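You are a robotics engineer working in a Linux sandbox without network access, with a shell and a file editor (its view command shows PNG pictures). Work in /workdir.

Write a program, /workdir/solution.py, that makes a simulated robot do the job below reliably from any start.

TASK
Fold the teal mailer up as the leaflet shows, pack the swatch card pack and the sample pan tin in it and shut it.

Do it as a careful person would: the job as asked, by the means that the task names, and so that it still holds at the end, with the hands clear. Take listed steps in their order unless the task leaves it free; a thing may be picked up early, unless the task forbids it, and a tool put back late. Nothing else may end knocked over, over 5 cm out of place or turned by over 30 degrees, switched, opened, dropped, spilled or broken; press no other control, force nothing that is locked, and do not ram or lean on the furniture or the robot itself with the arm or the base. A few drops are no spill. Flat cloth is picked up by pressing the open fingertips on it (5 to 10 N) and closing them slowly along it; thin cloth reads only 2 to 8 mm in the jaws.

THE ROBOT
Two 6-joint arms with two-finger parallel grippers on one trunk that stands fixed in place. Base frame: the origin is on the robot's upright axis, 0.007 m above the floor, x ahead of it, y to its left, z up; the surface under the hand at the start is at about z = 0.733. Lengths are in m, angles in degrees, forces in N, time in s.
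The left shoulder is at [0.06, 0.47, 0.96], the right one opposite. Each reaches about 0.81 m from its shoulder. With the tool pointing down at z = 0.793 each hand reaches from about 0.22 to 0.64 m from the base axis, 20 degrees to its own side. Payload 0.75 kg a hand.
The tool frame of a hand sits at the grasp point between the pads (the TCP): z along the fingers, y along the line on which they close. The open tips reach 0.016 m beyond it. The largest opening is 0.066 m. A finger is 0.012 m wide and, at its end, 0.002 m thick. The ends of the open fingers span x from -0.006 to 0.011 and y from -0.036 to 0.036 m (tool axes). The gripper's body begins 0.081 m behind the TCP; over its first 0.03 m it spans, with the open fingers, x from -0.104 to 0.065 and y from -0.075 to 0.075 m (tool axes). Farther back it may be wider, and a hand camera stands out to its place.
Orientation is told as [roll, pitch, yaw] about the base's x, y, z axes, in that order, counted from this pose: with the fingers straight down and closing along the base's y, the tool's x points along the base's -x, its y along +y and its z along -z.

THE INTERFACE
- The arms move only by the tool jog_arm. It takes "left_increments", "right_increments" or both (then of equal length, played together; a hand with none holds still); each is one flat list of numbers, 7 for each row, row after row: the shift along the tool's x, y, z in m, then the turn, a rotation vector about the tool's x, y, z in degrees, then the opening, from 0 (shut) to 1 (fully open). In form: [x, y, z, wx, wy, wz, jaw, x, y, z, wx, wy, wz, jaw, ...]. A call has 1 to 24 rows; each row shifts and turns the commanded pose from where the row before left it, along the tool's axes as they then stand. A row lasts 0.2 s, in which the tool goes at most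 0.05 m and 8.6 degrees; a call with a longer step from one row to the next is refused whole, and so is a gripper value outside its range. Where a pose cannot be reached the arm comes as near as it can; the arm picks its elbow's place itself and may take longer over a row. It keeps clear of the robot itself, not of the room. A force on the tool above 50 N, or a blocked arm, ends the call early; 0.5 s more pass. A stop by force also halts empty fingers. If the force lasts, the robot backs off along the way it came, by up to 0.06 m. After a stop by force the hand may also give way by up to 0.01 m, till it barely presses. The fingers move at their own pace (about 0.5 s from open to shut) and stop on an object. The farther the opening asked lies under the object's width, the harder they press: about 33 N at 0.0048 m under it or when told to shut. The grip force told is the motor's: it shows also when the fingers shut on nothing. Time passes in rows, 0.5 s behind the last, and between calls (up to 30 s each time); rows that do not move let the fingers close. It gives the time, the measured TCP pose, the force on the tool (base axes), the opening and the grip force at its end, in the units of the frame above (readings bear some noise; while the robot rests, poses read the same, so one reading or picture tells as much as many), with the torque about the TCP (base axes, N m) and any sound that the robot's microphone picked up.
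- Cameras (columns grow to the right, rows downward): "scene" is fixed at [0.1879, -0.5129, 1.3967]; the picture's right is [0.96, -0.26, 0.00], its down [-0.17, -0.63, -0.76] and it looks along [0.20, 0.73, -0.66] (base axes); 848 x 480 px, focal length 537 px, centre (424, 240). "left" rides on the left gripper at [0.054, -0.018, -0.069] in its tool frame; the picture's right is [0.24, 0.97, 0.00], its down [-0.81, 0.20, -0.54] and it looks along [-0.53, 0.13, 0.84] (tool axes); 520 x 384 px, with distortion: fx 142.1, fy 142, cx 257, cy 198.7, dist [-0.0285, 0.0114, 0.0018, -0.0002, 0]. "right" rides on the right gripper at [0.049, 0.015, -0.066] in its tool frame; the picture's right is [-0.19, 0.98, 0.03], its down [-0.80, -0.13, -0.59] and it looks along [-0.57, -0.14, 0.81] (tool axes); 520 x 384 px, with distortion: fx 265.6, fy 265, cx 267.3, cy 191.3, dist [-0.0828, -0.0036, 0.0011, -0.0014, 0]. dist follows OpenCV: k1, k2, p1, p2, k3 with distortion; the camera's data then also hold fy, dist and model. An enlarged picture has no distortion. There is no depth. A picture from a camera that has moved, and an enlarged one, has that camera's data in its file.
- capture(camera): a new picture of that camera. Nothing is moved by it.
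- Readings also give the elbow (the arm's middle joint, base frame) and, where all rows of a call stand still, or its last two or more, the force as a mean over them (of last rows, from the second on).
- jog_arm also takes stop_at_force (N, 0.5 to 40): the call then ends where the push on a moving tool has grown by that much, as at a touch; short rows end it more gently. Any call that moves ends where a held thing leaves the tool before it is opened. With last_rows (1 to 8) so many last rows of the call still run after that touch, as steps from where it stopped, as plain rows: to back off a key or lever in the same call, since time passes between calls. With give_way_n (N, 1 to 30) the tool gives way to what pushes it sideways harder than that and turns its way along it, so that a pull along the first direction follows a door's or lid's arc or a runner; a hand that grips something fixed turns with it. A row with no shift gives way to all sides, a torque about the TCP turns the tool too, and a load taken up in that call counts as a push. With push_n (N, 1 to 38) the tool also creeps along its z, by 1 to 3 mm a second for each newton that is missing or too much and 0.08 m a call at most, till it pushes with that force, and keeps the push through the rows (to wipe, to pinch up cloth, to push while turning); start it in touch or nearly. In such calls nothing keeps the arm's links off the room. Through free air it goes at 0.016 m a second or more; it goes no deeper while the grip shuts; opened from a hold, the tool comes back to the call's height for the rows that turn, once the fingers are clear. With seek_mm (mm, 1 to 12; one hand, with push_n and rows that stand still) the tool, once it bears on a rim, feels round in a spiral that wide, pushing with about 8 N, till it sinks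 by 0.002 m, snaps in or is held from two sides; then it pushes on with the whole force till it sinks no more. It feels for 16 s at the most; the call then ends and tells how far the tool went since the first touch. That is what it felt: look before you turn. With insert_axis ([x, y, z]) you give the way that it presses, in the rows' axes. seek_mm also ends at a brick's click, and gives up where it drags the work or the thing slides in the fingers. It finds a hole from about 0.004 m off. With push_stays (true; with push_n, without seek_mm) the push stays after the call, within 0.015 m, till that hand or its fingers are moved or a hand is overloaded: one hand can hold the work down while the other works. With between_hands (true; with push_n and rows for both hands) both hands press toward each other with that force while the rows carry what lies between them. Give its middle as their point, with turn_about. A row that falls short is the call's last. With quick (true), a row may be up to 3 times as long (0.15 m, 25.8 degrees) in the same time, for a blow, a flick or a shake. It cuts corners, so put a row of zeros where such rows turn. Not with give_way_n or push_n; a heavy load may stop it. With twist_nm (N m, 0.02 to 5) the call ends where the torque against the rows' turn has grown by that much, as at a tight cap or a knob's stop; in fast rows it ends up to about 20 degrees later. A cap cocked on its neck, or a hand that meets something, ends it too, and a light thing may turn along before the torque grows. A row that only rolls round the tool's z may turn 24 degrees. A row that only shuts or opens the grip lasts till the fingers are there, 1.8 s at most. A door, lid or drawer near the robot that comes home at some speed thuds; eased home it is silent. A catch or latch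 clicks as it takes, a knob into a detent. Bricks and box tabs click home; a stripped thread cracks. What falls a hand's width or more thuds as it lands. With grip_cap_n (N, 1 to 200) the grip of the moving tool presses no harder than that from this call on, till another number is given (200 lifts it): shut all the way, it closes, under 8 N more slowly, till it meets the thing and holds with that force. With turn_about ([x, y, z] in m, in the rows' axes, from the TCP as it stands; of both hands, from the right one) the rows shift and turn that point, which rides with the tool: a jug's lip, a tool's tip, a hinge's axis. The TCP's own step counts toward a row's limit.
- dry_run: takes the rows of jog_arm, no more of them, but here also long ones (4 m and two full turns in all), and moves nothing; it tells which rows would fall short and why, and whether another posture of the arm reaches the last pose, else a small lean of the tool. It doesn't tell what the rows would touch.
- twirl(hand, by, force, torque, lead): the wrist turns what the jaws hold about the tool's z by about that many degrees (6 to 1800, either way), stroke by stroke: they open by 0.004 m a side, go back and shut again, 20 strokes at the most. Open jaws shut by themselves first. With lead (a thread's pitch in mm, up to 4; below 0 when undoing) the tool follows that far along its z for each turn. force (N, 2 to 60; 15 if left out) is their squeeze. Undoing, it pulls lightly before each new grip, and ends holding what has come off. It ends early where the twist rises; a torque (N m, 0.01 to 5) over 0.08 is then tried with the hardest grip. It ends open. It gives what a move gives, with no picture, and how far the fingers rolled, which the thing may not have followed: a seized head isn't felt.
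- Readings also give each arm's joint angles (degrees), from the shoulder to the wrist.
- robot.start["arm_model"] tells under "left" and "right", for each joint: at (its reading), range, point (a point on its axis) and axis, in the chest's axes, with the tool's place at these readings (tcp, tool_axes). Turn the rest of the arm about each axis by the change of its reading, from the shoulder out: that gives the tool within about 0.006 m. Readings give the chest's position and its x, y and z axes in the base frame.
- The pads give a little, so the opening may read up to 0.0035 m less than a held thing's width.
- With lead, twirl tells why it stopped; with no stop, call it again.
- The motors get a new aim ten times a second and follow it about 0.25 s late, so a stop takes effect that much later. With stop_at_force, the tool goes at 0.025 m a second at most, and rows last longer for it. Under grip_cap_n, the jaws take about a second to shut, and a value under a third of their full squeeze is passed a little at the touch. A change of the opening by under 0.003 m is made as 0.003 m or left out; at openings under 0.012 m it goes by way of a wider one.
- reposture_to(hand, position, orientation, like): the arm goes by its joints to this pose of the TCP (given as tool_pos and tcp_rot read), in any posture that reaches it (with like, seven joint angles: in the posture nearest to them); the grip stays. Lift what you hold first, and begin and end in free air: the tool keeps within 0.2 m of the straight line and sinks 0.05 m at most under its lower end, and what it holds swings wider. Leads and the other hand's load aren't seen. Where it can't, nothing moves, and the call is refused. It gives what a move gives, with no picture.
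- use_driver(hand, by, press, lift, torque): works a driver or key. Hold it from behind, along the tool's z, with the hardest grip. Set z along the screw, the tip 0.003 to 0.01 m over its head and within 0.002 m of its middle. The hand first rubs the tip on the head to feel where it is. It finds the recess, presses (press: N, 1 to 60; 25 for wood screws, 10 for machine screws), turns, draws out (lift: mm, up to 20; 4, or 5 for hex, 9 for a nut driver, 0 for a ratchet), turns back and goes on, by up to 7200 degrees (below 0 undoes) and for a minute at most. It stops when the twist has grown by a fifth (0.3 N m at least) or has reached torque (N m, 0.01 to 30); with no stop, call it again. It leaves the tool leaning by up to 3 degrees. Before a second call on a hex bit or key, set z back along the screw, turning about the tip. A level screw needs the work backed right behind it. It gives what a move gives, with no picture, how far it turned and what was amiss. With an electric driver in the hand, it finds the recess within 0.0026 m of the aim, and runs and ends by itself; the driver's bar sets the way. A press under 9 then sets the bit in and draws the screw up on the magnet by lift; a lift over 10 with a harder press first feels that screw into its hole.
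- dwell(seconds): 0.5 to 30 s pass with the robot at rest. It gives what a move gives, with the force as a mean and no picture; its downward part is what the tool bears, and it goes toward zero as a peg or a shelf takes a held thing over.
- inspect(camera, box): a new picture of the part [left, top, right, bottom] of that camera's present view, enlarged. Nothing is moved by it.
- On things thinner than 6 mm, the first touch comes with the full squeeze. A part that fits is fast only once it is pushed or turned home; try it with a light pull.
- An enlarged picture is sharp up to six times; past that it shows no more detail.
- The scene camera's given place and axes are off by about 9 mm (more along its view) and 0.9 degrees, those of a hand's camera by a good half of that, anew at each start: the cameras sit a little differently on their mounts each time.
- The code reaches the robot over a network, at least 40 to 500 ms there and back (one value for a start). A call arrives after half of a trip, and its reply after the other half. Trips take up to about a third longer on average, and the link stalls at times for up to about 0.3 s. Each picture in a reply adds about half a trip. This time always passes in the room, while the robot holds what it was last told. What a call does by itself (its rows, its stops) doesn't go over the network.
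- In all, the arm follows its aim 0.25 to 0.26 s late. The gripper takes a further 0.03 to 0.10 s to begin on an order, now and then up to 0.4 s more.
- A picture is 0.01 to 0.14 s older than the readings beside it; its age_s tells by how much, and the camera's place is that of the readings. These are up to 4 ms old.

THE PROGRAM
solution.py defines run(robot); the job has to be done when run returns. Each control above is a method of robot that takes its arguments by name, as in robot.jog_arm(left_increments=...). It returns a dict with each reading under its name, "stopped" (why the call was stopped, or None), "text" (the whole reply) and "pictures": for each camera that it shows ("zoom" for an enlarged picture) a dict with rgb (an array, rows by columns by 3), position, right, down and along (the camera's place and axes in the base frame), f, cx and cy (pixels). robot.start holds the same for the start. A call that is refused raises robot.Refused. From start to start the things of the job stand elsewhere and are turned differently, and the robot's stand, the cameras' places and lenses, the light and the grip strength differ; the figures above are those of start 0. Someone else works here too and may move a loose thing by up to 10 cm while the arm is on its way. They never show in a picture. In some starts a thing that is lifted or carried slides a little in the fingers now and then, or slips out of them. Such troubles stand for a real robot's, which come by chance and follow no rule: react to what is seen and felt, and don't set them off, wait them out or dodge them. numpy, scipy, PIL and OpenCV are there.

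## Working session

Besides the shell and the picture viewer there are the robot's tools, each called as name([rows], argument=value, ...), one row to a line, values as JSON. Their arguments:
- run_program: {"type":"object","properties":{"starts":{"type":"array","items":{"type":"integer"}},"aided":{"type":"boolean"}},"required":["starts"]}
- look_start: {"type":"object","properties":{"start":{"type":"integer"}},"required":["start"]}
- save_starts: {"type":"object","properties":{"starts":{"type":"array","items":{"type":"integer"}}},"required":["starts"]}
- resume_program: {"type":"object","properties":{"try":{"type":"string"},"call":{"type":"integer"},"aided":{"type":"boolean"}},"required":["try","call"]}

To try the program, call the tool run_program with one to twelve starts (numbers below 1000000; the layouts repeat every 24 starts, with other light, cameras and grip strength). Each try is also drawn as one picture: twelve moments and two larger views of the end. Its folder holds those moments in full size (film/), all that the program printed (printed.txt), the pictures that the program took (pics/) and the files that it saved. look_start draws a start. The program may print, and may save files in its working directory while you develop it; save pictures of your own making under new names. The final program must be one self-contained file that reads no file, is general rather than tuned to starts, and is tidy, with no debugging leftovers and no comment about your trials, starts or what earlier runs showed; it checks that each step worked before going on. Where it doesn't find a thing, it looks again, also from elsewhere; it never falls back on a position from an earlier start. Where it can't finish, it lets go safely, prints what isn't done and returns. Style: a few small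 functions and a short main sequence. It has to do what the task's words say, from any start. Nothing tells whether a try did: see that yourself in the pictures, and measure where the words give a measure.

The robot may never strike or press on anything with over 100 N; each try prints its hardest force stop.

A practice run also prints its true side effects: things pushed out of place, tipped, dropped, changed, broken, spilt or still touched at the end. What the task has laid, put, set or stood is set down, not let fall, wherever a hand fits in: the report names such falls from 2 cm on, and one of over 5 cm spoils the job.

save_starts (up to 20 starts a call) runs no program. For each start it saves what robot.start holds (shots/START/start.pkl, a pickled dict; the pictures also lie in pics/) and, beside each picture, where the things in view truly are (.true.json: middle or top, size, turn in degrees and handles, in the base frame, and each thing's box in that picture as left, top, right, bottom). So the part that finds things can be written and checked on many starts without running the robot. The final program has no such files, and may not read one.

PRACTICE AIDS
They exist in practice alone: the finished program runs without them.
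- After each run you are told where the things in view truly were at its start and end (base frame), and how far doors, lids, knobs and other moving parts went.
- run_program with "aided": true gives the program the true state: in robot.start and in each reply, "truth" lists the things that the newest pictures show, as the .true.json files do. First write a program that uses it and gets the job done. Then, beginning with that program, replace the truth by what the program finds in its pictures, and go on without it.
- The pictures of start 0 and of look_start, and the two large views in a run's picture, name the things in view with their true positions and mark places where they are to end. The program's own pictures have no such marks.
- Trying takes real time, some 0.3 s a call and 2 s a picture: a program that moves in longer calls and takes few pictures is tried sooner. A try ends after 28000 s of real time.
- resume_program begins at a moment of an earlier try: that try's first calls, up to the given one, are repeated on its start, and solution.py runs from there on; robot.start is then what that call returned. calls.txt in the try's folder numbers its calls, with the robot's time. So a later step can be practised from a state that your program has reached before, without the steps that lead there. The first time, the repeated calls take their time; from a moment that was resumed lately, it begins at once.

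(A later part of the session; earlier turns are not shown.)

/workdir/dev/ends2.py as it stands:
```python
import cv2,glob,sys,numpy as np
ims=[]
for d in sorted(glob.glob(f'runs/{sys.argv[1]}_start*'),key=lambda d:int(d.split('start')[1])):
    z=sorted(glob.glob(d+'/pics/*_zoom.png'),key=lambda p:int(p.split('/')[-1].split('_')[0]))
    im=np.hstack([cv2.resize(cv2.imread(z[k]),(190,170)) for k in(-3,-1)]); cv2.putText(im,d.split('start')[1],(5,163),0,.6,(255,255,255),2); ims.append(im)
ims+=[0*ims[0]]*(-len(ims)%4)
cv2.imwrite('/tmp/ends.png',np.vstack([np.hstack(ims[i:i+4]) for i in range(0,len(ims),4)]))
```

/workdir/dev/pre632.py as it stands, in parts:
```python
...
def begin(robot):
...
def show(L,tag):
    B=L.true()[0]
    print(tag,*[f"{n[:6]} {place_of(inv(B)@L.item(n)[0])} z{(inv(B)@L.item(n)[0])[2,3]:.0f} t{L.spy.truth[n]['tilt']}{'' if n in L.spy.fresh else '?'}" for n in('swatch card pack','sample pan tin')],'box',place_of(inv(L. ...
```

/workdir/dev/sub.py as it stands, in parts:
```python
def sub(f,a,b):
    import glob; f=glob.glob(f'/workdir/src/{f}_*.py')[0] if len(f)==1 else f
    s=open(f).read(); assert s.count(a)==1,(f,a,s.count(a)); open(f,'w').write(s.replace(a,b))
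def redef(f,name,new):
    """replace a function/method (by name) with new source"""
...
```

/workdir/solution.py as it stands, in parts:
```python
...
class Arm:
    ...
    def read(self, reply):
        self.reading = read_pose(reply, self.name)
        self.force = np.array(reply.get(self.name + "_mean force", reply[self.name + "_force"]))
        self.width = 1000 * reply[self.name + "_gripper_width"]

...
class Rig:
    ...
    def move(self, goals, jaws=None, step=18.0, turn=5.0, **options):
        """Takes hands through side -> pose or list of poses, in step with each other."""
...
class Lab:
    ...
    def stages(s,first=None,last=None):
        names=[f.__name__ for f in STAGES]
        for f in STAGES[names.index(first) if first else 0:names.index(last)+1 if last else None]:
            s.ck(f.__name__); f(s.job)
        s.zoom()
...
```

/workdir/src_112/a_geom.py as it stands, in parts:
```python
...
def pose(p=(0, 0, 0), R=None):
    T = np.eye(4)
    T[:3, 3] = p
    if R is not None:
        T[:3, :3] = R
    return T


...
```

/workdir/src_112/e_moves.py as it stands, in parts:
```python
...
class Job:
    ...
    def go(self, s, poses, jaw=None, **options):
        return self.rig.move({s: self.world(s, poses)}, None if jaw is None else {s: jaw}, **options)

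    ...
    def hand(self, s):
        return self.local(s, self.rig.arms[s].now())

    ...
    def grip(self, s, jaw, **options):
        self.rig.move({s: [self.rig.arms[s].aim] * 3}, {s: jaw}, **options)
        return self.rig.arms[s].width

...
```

resume_program(try="113_start121219", call=632, aided=true)

```text
start 121219: the program ran to its end; ended at 1901 s after 10 calls; force stops 0; side effects: none; picture: runs/117_start121219/film.png
truly, at the start (base frame, m): teal mailer middle [0.337, -0.177, 0.738], turned -93.0 degrees; swatch card pack middle [0.353, -0.456, 0.745], turned -44.0 degrees; teal mailer inside top [0.341, -0.177, 0.739], turned -93.0 degrees; sample pan tin middle [0.499, 0.104, 0.746], turned -135.0 degrees; teal mailer right inner wall middle [0.329, -0.353, 0.738], turned to -0.0 degrees (shut 90.0, open 0.0); teal mailer right wall top middle [0.331, -0.322, 0.738], turned to -0.0 degrees (shut 90.0, open 0.0); teal mailer right outer wall middle [0.332, -0.289, 0.738], turned to -0.0 degrees (shut 90.0, open 0.0); teal mailer left inner wall middle [0.345, -0.001, 0.738], turned to -0.0 degrees (shut 90.0, open 0.0); teal mailer left wall top middle [0.343, -0.032, 0.738], turned to -0.0 degrees (shut 90.0, open 0.0); teal mailer right front ear middle [0.253, -0.276, 0.738], turned to -0.0 degrees (shut 90.0, open 0.0); teal mailer left front ear middle [0.262, -0.071, 0.738], turned to -0.0 degrees (shut 90.0, open 0.0); teal mailer left outer wall middle [0.342, -0.065, 0.738], turned to -0.0 degrees (shut 90.0, open 0.0); teal mailer right back ear middle [0.412, -0.283, 0.738], turned to 0.0 degrees (shut 90.0, open 0.0); teal mailer left back ear middle [0.42, -0.078, 0.738], turned to 0.0 degrees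 (shut 90.0, open 0.0); teal mailer front wall middle [0.257, -0.174, 0.738], turned to 0.0 degrees (shut 90.0, open 0.0); teal mailer right lid wing middle [0.493, -0.277, 0.738], turned to 0.0 degrees (shut 90.0, open 0.0)
truly, at the end (base frame, m): teal mailer middle [0.388, -0.016, 0.738], turned -90.0 degrees; swatch card pack middle [0.391, 0.021, 0.748], turned 176.0 degrees; teal mailer inside top [0.392, -0.017, 0.739], turned -90.0 degrees; sample pan tin middle [0.391, -0.049, 0.749], turned 178.0 degrees; teal mailer lid middle [0.44, -0.017, 0.846], turned to -0.1 degrees (shut 90.0, open 0.0); teal mailer right wall top middle [0.387, -0.097, 0.795], turned to 93.9 degrees (shut 90.0, open 0.0); teal mailer front wall middle [0.336, -0.016, 0.766], turned to 89.2 degrees (shut 90.0, open 0.0); teal mailer back wall middle [0.44, -0.017, 0.767], turned to 89.4 degrees (shut 90.0, open 0.0); teal mailer right inner wall middle [0.387, -0.093, 0.767], turned to 85.4 degrees (shut 90.0, open 0.0); teal mailer right lid wing middle [0.439, -0.11, 0.846], turned to 0.8 degrees (shut 90.0, open 0.0); teal mailer tuck flap middle [0.441, -0.017, 0.921], turned to -0.0 degrees (shut 90.0, open 0.0); teal mailer right outer wall middle [0.387, -0.1, 0.767], turned to 89.5 degrees (shut 90.0, open 0.0); teal mailer left wall top middle [0.388, 0.064, 0.795], turned to 94.0 degrees (shut 90.0, open 0.0); teal mailer right back ear middle [0.416, -0.097, 0.765], turned to 89.4 degrees (shut 90.0, open 0.0); teal mailer left inner wall middle [0.388, 0.06, 0.767], turned to 85.3 degrees (shut 90.0, open 0.0); teal mailer left outer wall middle [0.388, 0.067, 0.767], turned to 89.5 degrees (shut 90.0, open 0.0)
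truly, parts that move: teal mailer right inner wall turns from 90 (shut) to 0 (open) degrees: -0 at the start, -0 to 85.4 on the way, 85.4 at the end; teal mailer right wall top turns from 90 (shut) to 0 (open) degrees: -0 at the start, -0 to 93.9 on the way, 93.9 at the end; teal mailer right outer wall turns from 90 (shut) to 0 (open) degrees: -0 at the start, -0 to 89.5 on the way, 89.5 at the end; teal mailer left inner wall turns from 90 (shut) to 0 (open) degrees: -0 at the start, -0 to 85.3 on the way, 85.3 at the end; teal mailer left wall top turns from 90 (shut) to 0 (open) degrees: -0 at the start, -0 to 94 on the way, 94 at the end; teal mailer right front ear turns from 90 (shut) to 0 (open) degrees: -0 at the start, -0 to -0 on the way, -0 at the end; teal mailer left front ear turns from 90 (shut) to 0 (open) degrees: -0 at the start, -0 to -0 on the way, -0 at the end; teal mailer left outer wall turns from 90 (shut) to 0 (open) degrees: -0 at the start, -0 to 89.5 on the way, 89.5 at the end
hand [-17.7  -1.6  90.8] [-0.   0.   1.2] w 44.3 fresh ['lid', 'swatch card pack', 'inside', 'back', 'sample pan tin', 'tuck', 'teal mailer', 'front']
down swatch [-31.   2. 179.] z3 t0 sample [ 29.   2. 179.] z8 t12 box [-0.  0. -0.]
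open 3.5 w47.0 swatch [-36.   3. 177.] z2 t0 sample [ 33.   3. 178.] z2 t0 box [-0.  0. -0.]
open 7.0 w51.0 swatch [-36.   3. 177.] z3 t0 sample [ 33.   3. 178.] z3 t0 box [-0.  0. -0.]
open 10.5 w55.0 swatch [-36.   3. 177.] z3 t0 sample [ 33.   3. 178.] z3 t0 box [-0.  0. -0.]
open 14.0 w58.0 swatch [-36.   3. 177.] z3 t0 sample [ 33.   3. 178.] z3 t0 box [-0.  0. -0.]
up swatch [-37.   3. 176.] z3 t0 sample [ 33.   3. 178.] z3 t0 box [-0.  0. -0.]
```

```bash
cd /workdir && cp final_112.py solution.py && cat src/i_items.py && cat dev/pre632.py && cat mk.sh final.sh
```

```text
# ---------------------------------------------------------------- the things to pack

CLASP = tip([0, 2, 5], rot(17 * X) @ tool(-Z, X))  # the hand round a thing's long sides, in the thing's frame


def room(arm, T, mailer, jaw=OPEN):
    """How much a hand has to spare on its way down to a pose, at the robot and at these points of the mailer."""
    def spare(T):
        points = carry(inv(T), mailer)[:, None]
        return min(arm.slack(T, jaw), np.maximum(boxes[:, 0] - points, points - boxes[:, 1]).max(2).min())

    boxes = hand_boxes(jaw)[0][2:]
    return min(spare(pose(z * Z) @ T) for z in (0, 35, 70))


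def best_clasp(rig, place, mailer):
    """(room, side, pose) of the best way to take a thing that lies at this pose."""
    options = [(s, place @ laid(0, 0, turn, 0) @ CLASP) for s in (1, -1) for turn in (0, 180)]
    return max(((room(rig.arms[s], T, mailer), s, T) for s, T in options), key=lambda option: option[0])


def push(job, item):
    """Pushes a thing that can't be taken where it lies toward the middle of the nearer arm's reach."""
    def stroke(veer, tilt, turn, gap):
        frame = laid(x, y, atan2(-330 * s - y, 400 - x) + veer, job.frame[2, 3])
        behind = abs(frame[:3, 0] @ item.pose[:3, :2]) @ [0.34, 0.5] * item.length
        ends = [frame @ tip([along - behind, 0, 19], rot(tilt * Y) @ rot(turn * Z) @ DOWN) for along in (-gap, 52)]
        return min(gap / 2 - 2, *(room(rig.arms[s], T, mailer, 0) for T in ends)) - abs(tilt - 20) / 10 - abs(veer) / 30, *ends

    rig, mailer, (x, y, _) = job.rig, mailer_of(job), place_of(item.pose)
    s = 1 if y < 0 else -1
    options = product((0, 15, -15, 30, -30, 45, -45), (0, 15, 26, 36, 44), (90, -90), (14, 9, 6, 4, 2, 0, -4))
    _, first, last = max((stroke(*option) for option in options), key=lambda way: way[0])
    rig.travel(s, pose(30 * Z) @ first @ pose(-50 * Z), 0, parked(s))
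    rig.settle(s, pose(14 * Z) @ first)
    rig.touch(s, first, 1.5)
    way = (last - first)[:3, 3]
    rig.move({s: [pose(offset) @ rig.arms[s].aim for offset in (way, 0.85 * way + 4 * Z, way + 50 * Z)]}, step=5)


def mailer_of(job):
    return cloud(job.frame, job.angles)


def pick(job, item):
    """Lifts a thing by its long sides. Gives the hand's side, or None if it has to be looked for anew."""
    rig = job.rig
    spare, s, T = best_clasp(rig, item.pose, mailer_of(job))
    if spare < 0:
        return push(job, item)
    rig.travel(s, pose(70 * Z) @ T, OPEN, parked(s))
    rig.settle(s, pose(35 * Z) @ T)
    seen = fit_item(rig.look(s), [place_of(item.pose)], job.frame[2, 3])
    if seen.match > 0.45 and norm(seen.pose - item.pose) < 12:
        T = job.origin = seen.pose @ inv(item.pose) @ T
        rig.move({s: [pose(20 * Z) @ T, T]}, step=5)
        job.grip(s, 0, grip_cap_n=14)
        if not 34 < job.grip(s, 0) < 58:
            job.grip(s, OPEN, grip_cap_n=200)
    rig.move({s: pose(42 * Z) @ T}, step=8)
    return s if holds_item(job, s) else None


def holds_item(job, s):
    return job.rig.arms[s].jaw == 0 and job.rig.arms[s].width > 34


def set_down(job, s, T, clear):
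    job.rig.move({s: [pose(-Z) @ T] * 2}, step=5)
    job.grip(s, job.rig.arms[s].width + 10)
    job.rig.move({s: clear}, step=8, grip_cap_n=200)


def put_in(job, s, packed):
    """Sets the thing in a hand down in the mailer, beside those at these x. The hand leans away from the side wall."""
    half, end = job.rig.arms[s].width / 2 + 0.5, -s * np.sign(packed[0]) if packed else -1
    T = pose([end * (57 - half), 3, CARD + half * sin(12)], rot(-12 * end * Y)) @ CLASP
    up = np.array([-12 * end, 0, 64])
    job.shift(s, 45 * Z, step=12)
    job.rig.travel(s, job.world(s, pose([100, -12, 85]) @ T)[0], 0, job.world(s, pose([270, -20, 100]) @ T)[0])
    job.go(s, pose(up + [0, -12, 12]) @ T, step=12)
    job.settle(s, pose(up) @ T)
    if holds_item(job, s):
        set_down(job, s, *job.world(s, [T, pose(1.25 * up - 8 * Y) @ T]))
    job.shift(s, [30, -9, 10], [190, -9, 30])


def look_for_items(job):
    for offset in (0, 70, -60, 150):
        views = job.look_round(offset=offset)
        if len(job.items) == 2:
            return views
    raise Trouble("one of the things to pack wasn't found")


def pack_items(job):
    """Packs things till both are seen to lie in the mailer."""
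    for _ in range(8):
        look_for_items(job)
        places = [place_of(inv(job.frame) @ item.pose) for item in job.items]
        outside = [item for item, (x, y, _) in zip(job.items, places) if abs(x) > 80 or abs(y) > 50]
        if not outside:
            return True
        job.look(1)
        job.rig.travel(1, parked(1), OPEN)
        if s := pick(job, max(outside, key=lambda item: item.length)):
            put_in(job, s, [x for x, y, _ in places if abs(x) <= 80 and abs(y) <= 50])
    return False


BOX={k:89. for k in PANELS if k not in('base','lid','tuck',('wing',1),('wing',-1))}
def begin(robot):
    global ITEMS
    ITEMS=True
    L=Lab(robot,'115_start121219/cal'); L.adopt(robot,632,BOX,dict(front=1.5,back=1.5)); job=L.job; s=-1; a=L.rig.arms[s]
    H=job.hand(s); a.aim=job.world(s,pose([0,-12,12])@H)[0]
    for _ in range(2): a.row(job.world(s,H)[0],0)
    B=job.frame
    print('hand',H[:3,3],rotvec(H[:3,:3]@(rot(12*Y)@CLASP[:3,:3]).T),'w',a.width,'fresh',[k for k in L.spy.fresh if isinstance(k,str)])
    return L,job,s,H
def show(L,tag):
    B=L.true()[0]
    print(tag,*[f"{n[:6]} {place_of(inv(B)@L.item(n)[0])} z{(inv(B)@L.item(n)[0])[2,3]:.0f} t{L.spy.truth[n]['tilt']}{'' if n in L.spy.fresh else '?'}" for n in('swatch card pack','sample pan tin')],'box',place_of(inv(L.job.frame)@B))
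#!/bin/bash
# usage: mk.sh <<EOF (run function) EOF ; mk.sh - reuses the last one
cd /workdir; [ "$1" = "-" ] || cat > dev/last_run.py
cat src/[a-y]_*.py dev/devtools.py dev/last_run.py dev/tail.py > solution.py; python3 -m py_compile solution.py && { [ -n "$NOSMOKE" ] || python3 dev/smoke.py; }
#!/bin/bash
python - <<'P'
import glob,re,ast
s='\n\n\n'.join(open(f).read().strip('\n') for f in sorted(glob.glob('/workdir/src/[a-y]_*.py')))+'\n'
s=re.sub(r'\n{4,}','\n\n\n',s); open('/workdir/solution.py','w').write(s)
t=ast.parse(s)
used={n.id for n in ast.walk(t) if isinstance(n,ast.Name) and isinstance(n.ctx,ast.Load)}|{n.attr for n in ast.walk(t) if isinstance(n,ast.Attribute) and isinstance(n.ctx,ast.Load)}
defs={n.name for n in ast.walk(t) if isinstance(n,(ast.FunctionDef,ast.ClassDef))}|{n.id for n in ast.walk(t) if isinstance(n,ast.Name) and isinstance(n.ctx,ast.Store)}|{a.asname or a.name for n in ast.walk(t) if isinstance(n,(ast.Import,ast.ImportFrom)) for a in n.names}|{n.arg for n in ast.walk(t) if isinstance(n,ast.arg)}
import builtins
print('unused',defs-used,'undefined',{n.id for n in ast.walk(t) if isinstance(n,ast.Name)}-defs-set(dir(builtins)),'lines',s.count('\n'),'longest',max(map(len,s.split('\n'))))
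P
```

```bash
cd /workdir && python dev/ends2.py 113 && cat src/m_main.py && wc -l solution.py
```

```text
# ---------------------------------------------------------------- the job

def fold_walls(job):
    work(job, (hold_flat, 1), (start_wall, -1, "back"))
    work(job, (hold_flat, 1), (start_wall, -1, "front"), (overbend_wall, -1, "front"), (overbend_wall, -1, "back"))


def fold_sides(job):
    work(job, (hold_front, 1), (fold_ear, -1, "back"), (fold_ear, -1, "front"))
    work(job, (hold_front, -1), (fold_ear, 1, "back"), (fold_ear, 1, "front"), (stand_back_wall, 1), (raise_side, 1), (roll_side, 1))
    work(job, (hold_front, 1), (raise_side, -1), (roll_side, -1))


def pack(job):
    work(job, None, (pack_items,))


def crease_lid(job):
    work(job, (hold_front, -1), (fold_tuck,), (fold_wing, 1))
    work(job, (hold_middle, 1), (fold_wing, -1))


def shut(job):
    """Shuts the lid, till it is seen to stay down."""
    for _ in range(3):
        work(job, (hold_lid, 1), (tuck_in, 1), (press_lid, 1))
        job.wait(10)
        job.look(1, {}, {"lid": 80, "tuck": 97}, behind=True)
        if job.angles["lid"] > 87:
            return
    raise Trouble("the lid doesn't stay shut")


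STAGES = [fold_walls, fold_sides, pack, crease_lid, shut]


def run(robot):
    job, undone = Job(Rig(robot), np.eye(4)), list(STAGES)
    try:
        job.frame = survey(job.rig)
        while undone:
            undone[0](job)
            del undone[0]
    except (Trouble, robot.Refused, ValueError) as trouble:
        print("Stopped: %s. Not done: %s." % (trouble, ", ".join(stage.__name__.replace("_", " ") for stage in undone)))
    with suppress(Trouble, robot.Refused):
        free_hands(job)


1659 solution.py
```

View /tmp/ends.png

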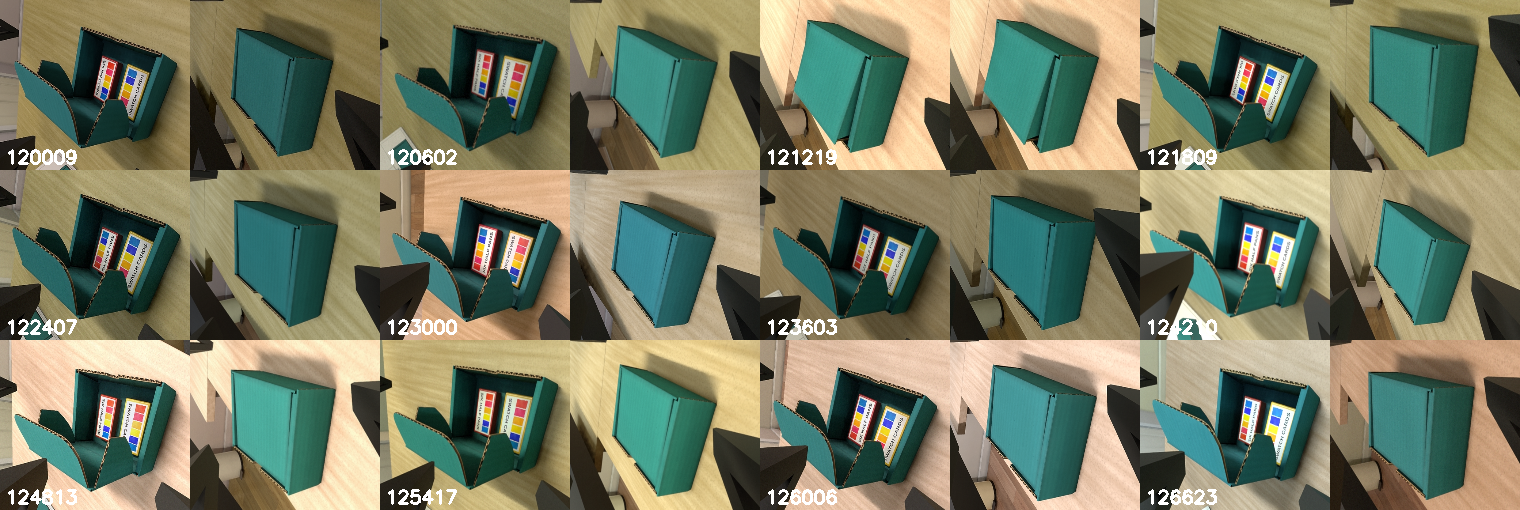

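```bash
cd /workdir && cat src/e_moves.py && cat dev/t_packed.py
```

```text
# ---------------------------------------------------------------- hand poses at the mailer

MIRROR = np.diag([-1.0, 1, 1, 1])


def lean(tilt, azimuth=0, roll=0):
    """A right hand that leans from upright toward an azimuth of the mailer; at roll 0 it closes along its lean."""
    return rot(azimuth * Z) @ rot(tilt * Y) @ rot(roll * Z) @ tool(-Z, -X)


def tip(point, R, finger=0.0):
    """Tool pose that puts the fingertip which lies at this y of the tool on a point."""
    return pose(point, R) @ pose([-2.6, -finger, -16])


def sweep(first, last, step=8):
    return np.linspace(first, last, 2 + int(abs(last - first) / step))


ASIDE = tip([240, -10, 110], lean(10))


class Job:
    """The robot and what is known of the mailer. Poses are given for the right hand and mirrored for the left."""

    def __init__(self, rig, frame):
        self.rig, self.frame = rig, frame
        self.angles = {name: 0.0 for name in PANELS}
        self.play = {"base": 0, "lid": 4}  # by how many degrees each crease may shift unbidden
        self.items = []
        self.origin = None  # where a hand took the thing that it carries
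        self.holder, self.way_out = 0, []  # the side of the hand that holds the mailer, and its way off it

    def world(self, s, poses):
        poses = np.reshape(poses, (-1, 4, 4))
        return self.frame @ (poses if s > 0 else MIRROR @ poses @ np.diag([1, -1, 1, 1]))

    def local(self, s, T):
        T = inv(self.frame) @ T
        return T if s > 0 else MIRROR @ T @ np.diag([1, -1, 1, 1])

    def go(self, s, poses, jaw=None, **options):
        return self.rig.move({s: self.world(s, poses)}, None if jaw is None else {s: jaw}, **options)

    def follow(self, s, keys, step):
        """Goes through (pose, jaw) pairs, opening or closing the jaws along the way."""
        arm = self.rig.arms[s]
        route, path = [(arm.aim, arm.jaw)] + [(self.world(s, T)[0], jaw) for T, jaw in keys], []
        for (A, a), (B, b) in zip(route, route[1:]):
            count = 1 + int(max(norm((B - A)[:3, 3]), abs(b - a), 1.5 * norm(rotvec(A[:3, :3].T @ B[:3, :3]))) / step)
            path += [(blend(A, B, u), a + u * (b - a)) for u in np.arange(1, count + 1) / count]
        self.rig.play({s: path})

    def travel(self, s, T, jaw):
        """Goes to a pose in free air, round by the hand's own side."""
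        step = inv(self.hand(s)) @ T
        if norm(step[:3, 3]) < 60 and norm(rotvec(step[:3, :3])) < 20:
            return self.go(s, T, jaw)
        self.rig.travel(s, self.world(s, T)[0], jaw, self.world(s, ASIDE)[0])

    def settle(self, s, T):
        self.rig.settle(s, self.world(s, T)[0])

    def hand(self, s):
        return self.local(s, self.rig.arms[s].now())

    def shift(self, s, *offsets, **options):
        """Moves the hand through offsets from where it is aimed."""
        here = self.local(s, self.rig.arms[s].aim)
        return self.go(s, [pose(offset) @ here for offset in offsets], **options)

    def grip(self, s, jaw, **options):
        self.rig.move({s: [self.rig.arms[s].aim] * 3}, {s: jaw}, **options)
        return self.rig.arms[s].width

    def press(self, s, T, depth, jaw=0, above=50):
        """Comes down on a pose and presses depth mm beyond the touch. Gives how far above the pose it touched."""
        self.travel(s, pose(above * Z) @ T, jaw)
        self.settle(s, pose(7 * Z) @ T)
        return (self.local(s, self.rig.touch(s, self.world(s, T)[0], depth)) - T)[2, 3]

    def locate(self, view, outcomes=({},), unsure=False):
        """Takes the mailer's place and angles from a picture, and tells whether they fit it.

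        Each of the outcomes tells how the creases that were worked on may stand now."""
        def fit(changes):
            doubts = {**self.play, **{name: 5 * self.play.get(name, 4) for name in (PANELS if unsure else changes)}}
            return fit_mailer(view, self.frame, {**self.angles, **changes}, {name: by for name, by in doubts.items() if by})

        self.play = {**{name: 4 for changes in outcomes for name in changes}, **self.play}
        frame, angles, share = max(map(fit, outcomes), key=lambda result: result[2])
        if share > 0.72:
            self.frame, self.angles = frame, angles
        return share > 0.72

    def look_round(self, sides=(1, -1), offset=0):
        """Seeks the mailer and the things to pack all over the table. Gives the pictures."""
        views = self.rig.overview(self.frame[2, 3], sides, offset)
        guesses = place_of(self.frame) + list(product(range(-120, 121, 30), range(-120, 121, 30), range(-45, 46, 15)))
        self.frame = search_mailer(views, self.angles, guesses, self.frame[2, 3])
        self.items = find_items(views, self.frame[2, 3])
        return views

    def look(self, s, *outcomes, unsure=False, behind=False):
        """Locates the mailer from above a hand's side; from behind, the lid's front edge stands out."""
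        arm, outcomes = self.rig.arms[s], outcomes or [{}]
        self.angles.update(outcomes[0])
        upmost = arm.mount[:3, :3] @ [0, -arm.lens.lens["cy"] / arm.lens.lens["f"], 1]
        stance, roll = (pose(115 * Y, rot(14 * Y)), -155) if behind else (np.eye(4), 0)
        for attempt, (eye, tilt) in enumerate((([190, -25, 280], 43), ([130, -35, 310], 30), ([240, -35, 260], 48))):
            if attempt:
                self.look_round([s], 40 * attempt)
            R = lean(tilt, 0, roll) @ rot(max(18 - atan2(upmost[0], upmost[2]), 0) * Y)
            T = self.world(s, stance @ pose(eye, R) @ pose([-52, 0, 68]))[0]
            self.travel(s, self.local(s, arm.in_reach(T)), OPEN)
            if self.locate(self.rig.look(s, cloud(self.frame, self.angles)), outcomes, unsure or attempt > 1):
                return
        raise Trouble("the mailer isn't seen as it should be")

    def wait(self, seconds):
        self.rig.robot.dwell(seconds=seconds)


def insist(job, step, *arguments):
    """Does a step, and again while it tells that it hasn't worked."""
    if not any(step(job, *arguments) for _ in range(3)):
        raise Trouble("the step '%s' didn't work" % step.__name__.replace("_", " "))


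def lift_edge(job, s, hinge, length):
    """Presses a fingertip against the cut edge of a flat side flap, bends the flap up by it and holds it there."""
    def at(turn, beyond=-1.0, force=9.0):
        out = cos(turn) * X + sin(turn) * Z
        push = -force * (out + hinge[1] / 250 * Y)
        give = push / 1.4 + swing * (swing @ push)
        return tip(hinge + (length + beyond) * out + give, lean(15), -OPEN / 2)

    swing = np.cross(Z, hinge + length * X - job.local(s, pose(shoulder(s)))[:3, 3]) / 420  # the way the arm gives most
    floor = job.press(s, at(0, 4, 0), 2, OPEN)
    job.go(s, [pose((floor - 2) * Z) @ at(0, 0, 0), pose((floor - 1.5) * Z) @ at(0)], step=2)
    job.go(s, pose((floor + 3) * Z) @ at(0), step=0.3)
    job.go(s, [at(turn) for turn in sweep(10, 45)], step=3)
    job.wait(10)


exec(open('/workdir/dev/env.py').read())
import sys,json
def views_of(d):
    calls=[(int(l.split()[0]),l.split()[3]) for l in open(d+'/calls.txt') if l.split()[3] in('capture','inspect')]
    pics=sorted(glob.glob(d+'/pics/*.png'),key=lambda p:int(p.split('/')[-1].split('_')[0]))[-len(calls):]
    return [(n,k,p) for (n,k),p in zip(calls,pics)]
def load_view(p):
    j=json.load(open(p[:-4]+'.json')); j['rgb']=cv2.imread(p)[...,::-1]; return View(j)
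TRUE={120009:(379,-3,-86,740,381,26,-177,387,-38,4),120602:(387,-3,-88,732,393,30,1,391,-39,2),121219:(382,-19,-90,738,389,25,175,388,-49,180),121809:(379,7,-87,740,381,39,-178,389,-26,3),122407:(373,-3,-88,744,376,29,179,383,-36,-178),123000:(380,12,-85,734,381,42,5,395,-29,-174),124813:(383,-10,-88,750,387,21,2,388,-45,2),125417:(382,-1,-87,738,385,31,3,385,-34,3),126006:(378,-14,-88,740,386,21,180,386,-50,-179)}
def measure(v,z):
    A={**{k:0. for k in PANELS},**{k:89.5 for k in OPEN_BOX}}
    F=search_mailer([v],A,product(range(340,430,20),range(-50,51,20),(-100,-90,-80)),z)
    F,A,share=fit_mailer(v,F,A,{'lid':10,'front':1.5,'back':1.5,'tuck':4})
    its=[fit_item(v,[place_of(F@laid(e*x,y,yaw,0)) for x in(24,32,40,48) for y in(-5,3,11) for yaw in(0,180)],F[2,3]+CARD) for e in(-1,1)]
    return F,share,its
if __name__=='__main__':
  for st,t in TRUE.items():
    d=f'runs/113_start{st}'; V=views_of(d); last=max(i for i,v in enumerate(V) if v[1]=='capture'); zi=[i for i,v in enumerate(V) if v[1]=='inspect']
    B=laid(*t[:4]); f=lambda P:'(%.0f %.0f %.0f)'%(*P[:2],wrap(P[2],180))
    print(st,'TRUE',*[f(place_of(inv(B)@laid(x,y,yaw-90,0))) for x,y,yaw in(t[4:7],t[7:])])
    for i in [max(k for k in zi if k<last)]+[k for k in zi if k>last][:2]:
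        F,share,its=measure(load_view(V[i][2]),t[3]-1.5)
        print('   ',V[i][0],'%.2f'%share,*['%s m%.2f l%.0f'%(f(place_of(inv(F)@it.pose)),it.match,it.length) for it in its])
```

```bash
cd /workdir && grep -n "def hand_boxes" -A16 src/*.py | cut -c1-200; (cat dev/pre632.py; cat <<'E'
def run(robot):
    L,job,s,H=begin(robot); up=np.array([12,0,64]); T=pose(-up+[-4,0,0])@H
    job.go(s,pose(up)@T); job.go(s,[pose(-2*Z)@T]*2,step=5); print('hand',job.hand(s)[:3,3]-T[:3,3])
    w=L.rig.arms[s].width
    job.grip(s,w+3.5); show(L,'+3.5')
    job.grip(s,w+8); show(L,'+8')
    job.go(s,pose(1.25*up-8*Y)@T,step=8,grip_cap_n=200); show(L,'up')
E
) | NOSMOKE=1 ./mk.sh
```

```text
src/d_robot.py:250:def hand_boxes(jaw):
src/d_robot.py-251-    """Boxes round the fingers from their tips up, the rail, the cameras and the wrist; and points all over them."""
src/d_robot.py-252-    boxes = np.array([[(x0, -y, z0), (x1, y, z1)] for x0, x1, y, z0, z1 in (
src/d_robot.py-253-        (-5, 9, jaw / 2 + 7, 0, 16), (-12, 13, jaw / 2 + 15, -18, 0), (-20, 18, jaw / 2 + 23, -36, -18), (-27, 27, jaw / 2 + 26, -74, -36),
src/d_robot.py-254-        (-20, 20, 75, -105, -74), (20, 63, 30, -100, -73), (-116, 20, 25, -139, -90), (-35, 35, 35, -220, -135))])
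src/d_robot.py-255-    return boxes, np.array([point for low, high in boxes for point in product(*np.linspace(low, high, 3).T)])
src/d_robot.py-256-
src/d_robot.py-257-
src/d_robot.py-258-def parked(side):
src/d_robot.py-259-    return pose([300, -400 * side, 1010], DOWN)
src/d_robot.py-260-
src/d_robot.py-261-
src/d_robot.py-262-def survey(rig):
src/d_robot.py-263-    """Finds the flat blank and calibrates both arms and the cameras on it."""
src/d_robot.py-264-    def sight(view, doubt):
src/d_robot.py-265-        fit = fit_blank(view, blank, doubt)
src/d_robot.py-266-        return [(view, *fit)] if fit else []
```

resume_program(try="113_start121219", call=632, aided=true)

```text
start 121219: the program ran to its end; ended at 1900 s after 7 calls; force stops 0; side effects: none; picture: runs/118_start121219/film.png
truly, at the start (base frame, m): teal mailer middle [0.337, -0.177, 0.738], turned -93.0 degrees; swatch card pack middle [0.353, -0.456, 0.745], turned -44.0 degrees; teal mailer inside top [0.341, -0.177, 0.739], turned -93.0 degrees; sample pan tin middle [0.499, 0.104, 0.746], turned -135.0 degrees; teal mailer right inner wall middle [0.329, -0.353, 0.738], turned to -0.0 degrees (shut 90.0, open 0.0); teal mailer right wall top middle [0.331, -0.322, 0.738], turned to -0.0 degrees (shut 90.0, open 0.0); teal mailer right outer wall middle [0.332, -0.289, 0.738], turned to -0.0 degrees (shut 90.0, open 0.0); teal mailer left inner wall middle [0.345, -0.001, 0.738], turned to -0.0 degrees (shut 90.0, open 0.0); teal mailer left wall top middle [0.343, -0.032, 0.738], turned to -0.0 degrees (shut 90.0, open 0.0); teal mailer right front ear middle [0.253, -0.276, 0.738], turned to -0.0 degrees (shut 90.0, open 0.0); teal mailer left front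 ear middle [0.262, -0.071, 0.738], turned to -0.0 degrees (shut 90.0, open 0.0); teal mailer left outer wall middle [0.342, -0.065, 0.738], turned to -0.0 degrees (shut 90.0, open 0.0); teal mailer right back ear middle [0.412, -0.283, 0.738], turned to 0.0 degrees (shut 90.0, open 0.0); teal mailer left back ear middle [0.42, -0.078, 0.738], turned to 0.0 degrees (shut 90.0, open 0.0); teal mailer front wall middle [0.257, -0.174, 0.738], turned to 0.0 degrees (shut 90.0, open 0.0); teal mailer right lid wing middle [0.493, -0.277, 0.738], turned to 0.0 degrees (shut 90.0, open 0.0)
truly, at the end (base frame, m): teal mailer middle [0.388, -0.016, 0.738], turned -90.0 degrees; swatch card pack middle [0.39, 0.015, 0.748], turned 179.0 degrees; teal mailer inside top [0.392, -0.017, 0.739], turned -90.0 degrees; sample pan tin middle [0.391, -0.052, 0.749], turned 179.0 degrees; teal mailer lid middle [0.44, -0.017, 0.846], turned to -0.1 degrees (shut 90.0, open 0.0); teal mailer right wall top middle [0.387, -0.097, 0.795], turned to 93.9 degrees (shut 90.0, open 0.0); teal mailer front wall middle [0.336, -0.016, 0.766], turned to 89.1 degrees (shut 90.0, open 0.0); teal mailer right inner wall middle [0.387, -0.093, 0.767], turned to 85.4 degrees (shut 90.0, open 0.0); teal mailer right lid wing middle [0.439, -0.11, 0.846], turned to 0.8 degrees (shut 90.0, open 0.0); teal mailer back wall middle [0.44, -0.017, 0.767], turned to 89.4 degrees (shut 90.0, open 0.0); teal mailer tuck flap middle [0.441, -0.017, 0.921], turned to -0.0 degrees (shut 90.0, open 0.0); teal mailer right outer wall middle [0.387, -0.1, 0.767], turned to 89.5 degrees (shut 90.0, open 0.0); teal mailer left wall top middle [0.388, 0.064, 0.795], turned to 94.0 degrees (shut 90.0, open 0.0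); teal mailer right back ear middle [0.416, -0.097, 0.765], turned to 89.4 degrees (shut 90.0, open 0.0); teal mailer left inner wall middle [0.388, 0.06, 0.767], turned to 85.3 degrees (shut 90.0, open 0.0); teal mailer left lid wing middle [0.441, 0.076, 0.846], turned to 0.0 degrees (shut 90.0, open 0.0)
truly, parts that move: teal mailer right inner wall turns from 90 (shut) to 0 (open) degrees: -0 at the start, -0 to 85.4 on the way, 85.4 at the end; teal mailer right wall top turns from 90 (shut) to 0 (open) degrees: -0 at the start, -0 to 93.9 on the way, 93.9 at the end; teal mailer right outer wall turns from 90 (shut) to 0 (open) degrees: -0 at the start, -0 to 89.5 on the way, 89.5 at the end; teal mailer left inner wall turns from 90 (shut) to 0 (open) degrees: -0 at the start, -0 to 85.3 on the way, 85.3 at the end; teal mailer left wall top turns from 90 (shut) to 0 (open) degrees: -0 at the start, -0 to 94 on the way, 94 at the end; teal mailer right front ear turns from 90 (shut) to 0 (open) degrees: -0 at the start, -0 to -0 on the way, -0 at the end; teal mailer left front ear turns from 90 (shut) to 0 (open) degrees: -0 at the start, -0 to -0 on the way, -0 at the end; teal mailer left outer wall turns from 90 (shut) to 0 (open) degrees: -0 at the start, -0 to 89.5 on the way, 89.5 at the end
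hand [-17.7  -1.6  90.8] [-0.   0.   1.2] w 44.3 fresh ['teal mailer', 'sample pan tin', 'inside', 'swatch card pack', 'lid', 'back', 'tuck', 'front']
hand [ 1.1  0.3 -0.9]
+3.5 swatch [-31.   2. 179.] z3 t0 sample [ 37.   3. 179.] z3 t0 box [-0.  0. -0.]
+8 swatch [-31.   2. 179.] z3 t0 sample [ 37.   3. 179.] z3 t0 box [-0.  0. -0.]
up swatch [-31.   2. 179.] z3 t0 sample [ 36.   3. 179.] z3 t0 box [-0.  0. -0.]
```

```bash
cd /workdir && cp final_112.py solution.py && diff -r src src_112 && echo same; grep -n "set_down" src/*.py; cat dev/sub.py; cat src/l_holds.py
```

```text
same
src/i_items.py:68:def set_down(job, s, T, clear):
src/i_items.py:84:        set_down(job, s, *job.world(s, [T, pose(1.25 * up - 8 * Y) @ T]))
src/k_place.py:57:            set_down(job, s, T, pose(60 * Z) @ T)
src/l_holds.py:76:            set_down(job, s, job.origin, pose(60 * Z) @ job.origin)
def sub(f,a,b):
    import glob; f=glob.glob(f'/workdir/src/{f}_*.py')[0] if len(f)==1 else f
    s=open(f).read(); assert s.count(a)==1,(f,a,s.count(a)); open(f,'w').write(s.replace(a,b))
def redef(f,name,new):
    """replace a function/method (by name) with new source"""
    import glob,ast; f=glob.glob(f'/workdir/src/{f}_*.py')[0] if len(f)==1 else f
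    s=open(f).read(); L=s.split('\n'); n=[x for x in ast.walk(ast.parse(s)) if isinstance(x,(ast.FunctionDef,ast.ClassDef)) and x.name==name]; assert len(n)==1,(f,name,len(n))
    a,b=n[0].lineno-1,n[0].end_lineno
    if not new:
        while b<len(L) and not L[b].strip(): b+=1
    L[a:b]=new.strip('\n').split('\n') if new else []; open(f,'w').write('\n'.join(L))
# ---------------------------------------------------------------- holding the mailer for the other hand

def hold_flat(job, s):
    """Holds the mailer down by a flat side panel."""
    T = tip([128, 0, CARD], lean(42, 0, 90))
    let_go(job)
    if job.angles["back"] < 60:
        set_out(job)
    job.holder, job.way_out = s, [pose(3 * Z) @ T, pose(50 * Z) @ T]
    job.press(s, T, 10, 60)
    job.look(-s)
    return norm((job.hand(s) - T)[:3, 3]) < 15


def hold_front(job, s, x=22, slant=38, height=42, entry=88):
    """Pinches the front wall, sets it upright, draws the mailer back if it has strayed and presses it down."""
    def at(angle, up):
        return panel_poses({"front": angle})["front"] @ tip([x, -51.5 - up, CARD / 2], tool([-sin(slant), cos(slant), 0], Z))

    let_go(job)
    job.look(s)
    out = pose(52 * (cos(entry) - cos(job.angles["front"])) * Y)
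    way = [at(entry, height + 6)] + [pose(offset) @ at(entry, 77) for offset in ([0, 0, 0], [45, -18, 12], [115, -20, 25])]
    job.travel(s, way[-1], 56)
    job.go(s, [way[2], out @ way[1]])
    job.holder, job.way_out = s, [at(88, height), *way]
    job.go(s, [out @ way[0], at(88, height)])
    job.settle(s, at(88, height))
    job.grip(s, 0)
    job.frame = laid(*np.clip(place_of(job.frame), *WORKPLACE), job.frame[2, 3])
    job.go(s, [at(88, height), at(88, height - 6)], step=5)
    job.look(-s, {"front": 88})
    return norm((job.hand(s) - at(88, height))[:3, 3]) < 8


def hold_middle(job, s):
    """Pinches the front wall in between the wings."""
    return hold_front(job, s, 10, 8, 36, 76)


def hold_lid(job, s):
    """Pushes the lid half down by the root of its tuck flap, and spreads the fingers over both."""
    job.travel(s, ASIDE, OPEN)
    job.look(-s)
    lid, tuck = min(job.angles["lid"], AJAR), min(job.angles["tuck"], 70)
    T, jaw = straddle(lid, tuck, 16)
    job.travel(s, pose([150, 0, 35]) @ T, jaw)
    job.go(s, [pose(30 * Z) @ T, pose(5 * Z) @ T])
    job.holder, job.way_out = s, [pose(offset) @ straddle(AJAR, 75)[0] for offset in (70 * Z, [150, 0, 70])]
    job.follow(s, [straddle(turn, tuck + 10, 16, -1) for turn in sweep(lid, AJAR)], step=3)
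    job.follow(s, [straddle(AJAR, 75, gap=-1)], step=2)
    if lid < AJAR:
        job.look(-s, {"lid": AJAR, "tuck": 73})
    if job.angles["lid"] > 40:
        return True
    for side in (s, -s):  # a wing has come down on a side wall
        work(job, (hold_middle, side), (fold_wing, -side, 158))
    return False


def let_go(job):
    if s := job.holder:
        job.holder = 0
        job.go(s, job.way_out[0])
        job.grip(s, max(50, job.rig.arms[s].jaw))
        job.go(s, job.way_out[1:])
        job.travel(s, ASIDE, OPEN)


def free_hands(job):
    """Puts back a thing that is being carried and takes both hands off the mailer."""
    for s in (1, -1):
        if holds_item(job, s):
            job.shift(s, max(85 - job.hand(s)[2, 3], 0) * Z, step=8)
            job.rig.travel(s, pose(60 * Z) @ job.origin, 0)
            set_down(job, s, job.origin, pose(60 * Z) @ job.origin)
        if s != job.holder:
            job.rig.withdraw(s)
    let_go(job)


def work(job, hold, *steps):
    """Does steps under a hold, if any; each is (function, arguments...). After a mishap it frees the hands, looks and goes on."""
    steps = list(steps)
    for attempt in range(4):
        try:
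            if attempt:
                free_hands(job)
                job.look_round()
                job.look(-hold[1] if hold else 1, unsure=True)
            if hold:
                insist(job, *hold)
            while steps:
                insist(job, *steps[0])
                del steps[0]
            return let_go(job)
        except Trouble:
            if attempt == 3:
                raise
```

```bash
cd /workdir && sed -n 35,65p src/k_place.py && python - <<'P'
exec(open('dev/sub.py').read())
redef('i','set_down','''
def set_down(job, s, T, clear):
    """Lowers a thing and lets it settle between the fingers before they open wider."""
    job.rig.move({s: [pose(-2 * Z) @ T] * 2}, step=5)
    for jaw in job.rig.arms[s].width + np.array([3.5, 8.5]):
        job.grip(s, jaw)
    job.rig.move({s: clear}, step=8, grip_cap_n=200)
''')
sub('i',"T = pose([end * (57 - half), 3,","T = pose([end * ((60.5 if packed else 57) - half), 3,")
P
./mk.sh <<'E' 2>&1 | tail -5 | cut -c1-300
def run(robot):
    L=Lab(robot); L.stages()
E
./final.sh && cp solution.py final_119.py && rm -rf src_119 && cp -r src src_119 && diff final_112.py final_119.py
```

```text
    def hemmed(item, place):
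        when_folded, when_flat = (best_clasp(job.rig, item.pose, cloud(place, angles))[0] for angles in (OPEN_BOX, {}))
        return when_folded < 4 < when_flat

    inland, leaflet = distance_to(~top), distance_to(~top & (TABLE_GRID[..., 0] > 520))
    rim = cloud(np.eye(4), job.angles)
    rim, options = rim[rim[:, 2] < 30], []
    for y in {np.clip(job.frame[1, 3], -20, 20), -15, 15}:
        place = laid(385 if inland[cells(np.array([330, y]))] > 45 else 398, y, -90, job.frame[2, 3])
        goal = max((pose(-back * X) @ place for back in range(0, 86, 5)), key=lambda T: min(leaflet[cells(carry(T, rim))].min(), 16))
        middles = [*product(range(310, 421, 22), range(-160, 161, 40)), *((T @ PIVOT)[:2, 3] for T in (job.frame, goal))]
        options += [weigh(place, route(job.frame, middle, goal)) for middle in middles]
    return min(options, key=lambda option: option[0])[1:]


def move_aside(job, item, spot, place):
    if s := pick(job, item):
        options = [laid(*spot[:2], yaw, job.frame[2, 3]) @ CLASP for yaw in range(0, 360, 15)]
        T = max(options, key=lambda T: room(job.rig.arms[s], T, cloud(place, OPEN_BOX)))
        job.rig.travel(s, pose(42 * Z) @ T, 0)
        if holds_item(job, s):
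            set_down(job, s, T, pose(60 * Z) @ T)


def probe(job, s, T):
    """Presses the shut fingertips down at a pose on the mailer. Gives the height at which they stop."""
    job.rig.move({s: job.frame @ pose(14 * Z) @ T}, {s: 0})
    job.rig.settle(s, job.frame @ pose(7 * Z) @ T)
    job.rig.move({s: [job.frame @ pose(-1.5 * Z) @ T] * 2}, step=2)
    return job.hand(s)[2, 3]
smoke ok 558
unused {'_', 'run', '__init__'} undefined {'trouble'} lines 1661 longest 140
1343,1344c1343,1346
<     job.rig.move({s: [pose(-Z) @ T] * 2}, step=5)
<     job.grip(s, job.rig.arms[s].width + 10)
---
>     """Lowers a thing and lets it settle between the fingers before they open wider."""
>     job.rig.move({s: [pose(-2 * Z) @ T] * 2}, step=5)
>     for jaw in job.rig.arms[s].width + np.array([3.5, 8.5]):
>         job.grip(s, jaw)
1351c1353
<     T = pose([end * (57 - half), 3, CARD + half * sin(12)], rot(-12 * end * Y)) @ CLASP
---
>     T = pose([end * ((60.5 if packed else 57) - half), 3, CARD + half * sin(12)], rot(-12 * end * Y)) @ CLASP
```

```bash
cd /workdir && sed -i 's/np.array(\[3.5, 8.5\])/np.array([3.5, 9])/' src/i_items.py && grep -n "def row" -A14 src/d_robot.py | cut -c1-170 && ./final.sh && cp solution.py final_119.py && rm -rf src_119 && cp -r src src_119 && python -c "
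import random; random.seed(5)
L=[3,19,1,5,8,11,12,14,16,20,21,22]
print([24*(5500+31*i)+l for i,l in enumerate(L)], 121219%24, [s%24 for s in (120009,120602,121219,121809,122407,123000,123603,124210,124813,125417,126006,126623)])"; df -h /workdir | tail -1; ps aux --sort=-%cpu | head -4 | cut -c1-150
```

```text
59:    def row(self, T, jaw):
60-        """The row that takes the tool to the true pose T, leading each joint by its friction."""
61-        q = self.joints(T)
62-        self.way = np.clip(self.way + (q - self.joints(self.aim)) / 0.1, -1, 1)
63-        step = inv(self.command) @ forward(self.side, q + lead(q, self.way))
64-        step = blend(np.eye(4), step, 1 / max(1, norm(step[:3, 3]) / 49, norm(rotvec(step[:3, :3])) / 8.5))
65-        self.command, self.aim, self.jaw = self.command @ step, T, jaw
66-        return [float(v) for v in (*step[:3, 3] / 1000, *rotvec(step[:3, :3]), np.clip(jaw / OPEN, 0, 1))]
67-
68-    def restart(self):
69-        self.command, self.aim, self.way = pose(SAG) @ self.reading, self.now(), np.zeros(6)
70-
71-    def trim(self, gain):
72-        """Takes up a part of what the hand, in free air, is off its aim."""
73-        now = self.now()
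unused {'_', '__init__', 'run'} undefined {'trouble'} lines 1661 longest 140
[132003, 132763, 133489, 134237, 134984, 135731, 136476, 137222, 137968, 138716, 139461, 140206] 19 [9, 2, 19, 9, 7, 0, 3, 10, 13, 17, 6, 23]
/dev/vda        252G   21G   61G  26% /
USER       PID %CPU %MEM    VSZ   RSS TTY      STAT START   TIME COMMAND
root         1  0.4  0.3  67520 15184 ?        S<Ll Jan04  10:27 /process_api --firecracker-init --addr 0.0.0.0:2024 --max-ws-buffer-size 32768 --bloc
root     25765  0.1  0.0      0     0 ?        I    21:34   0:00 [kdamond.0]
```

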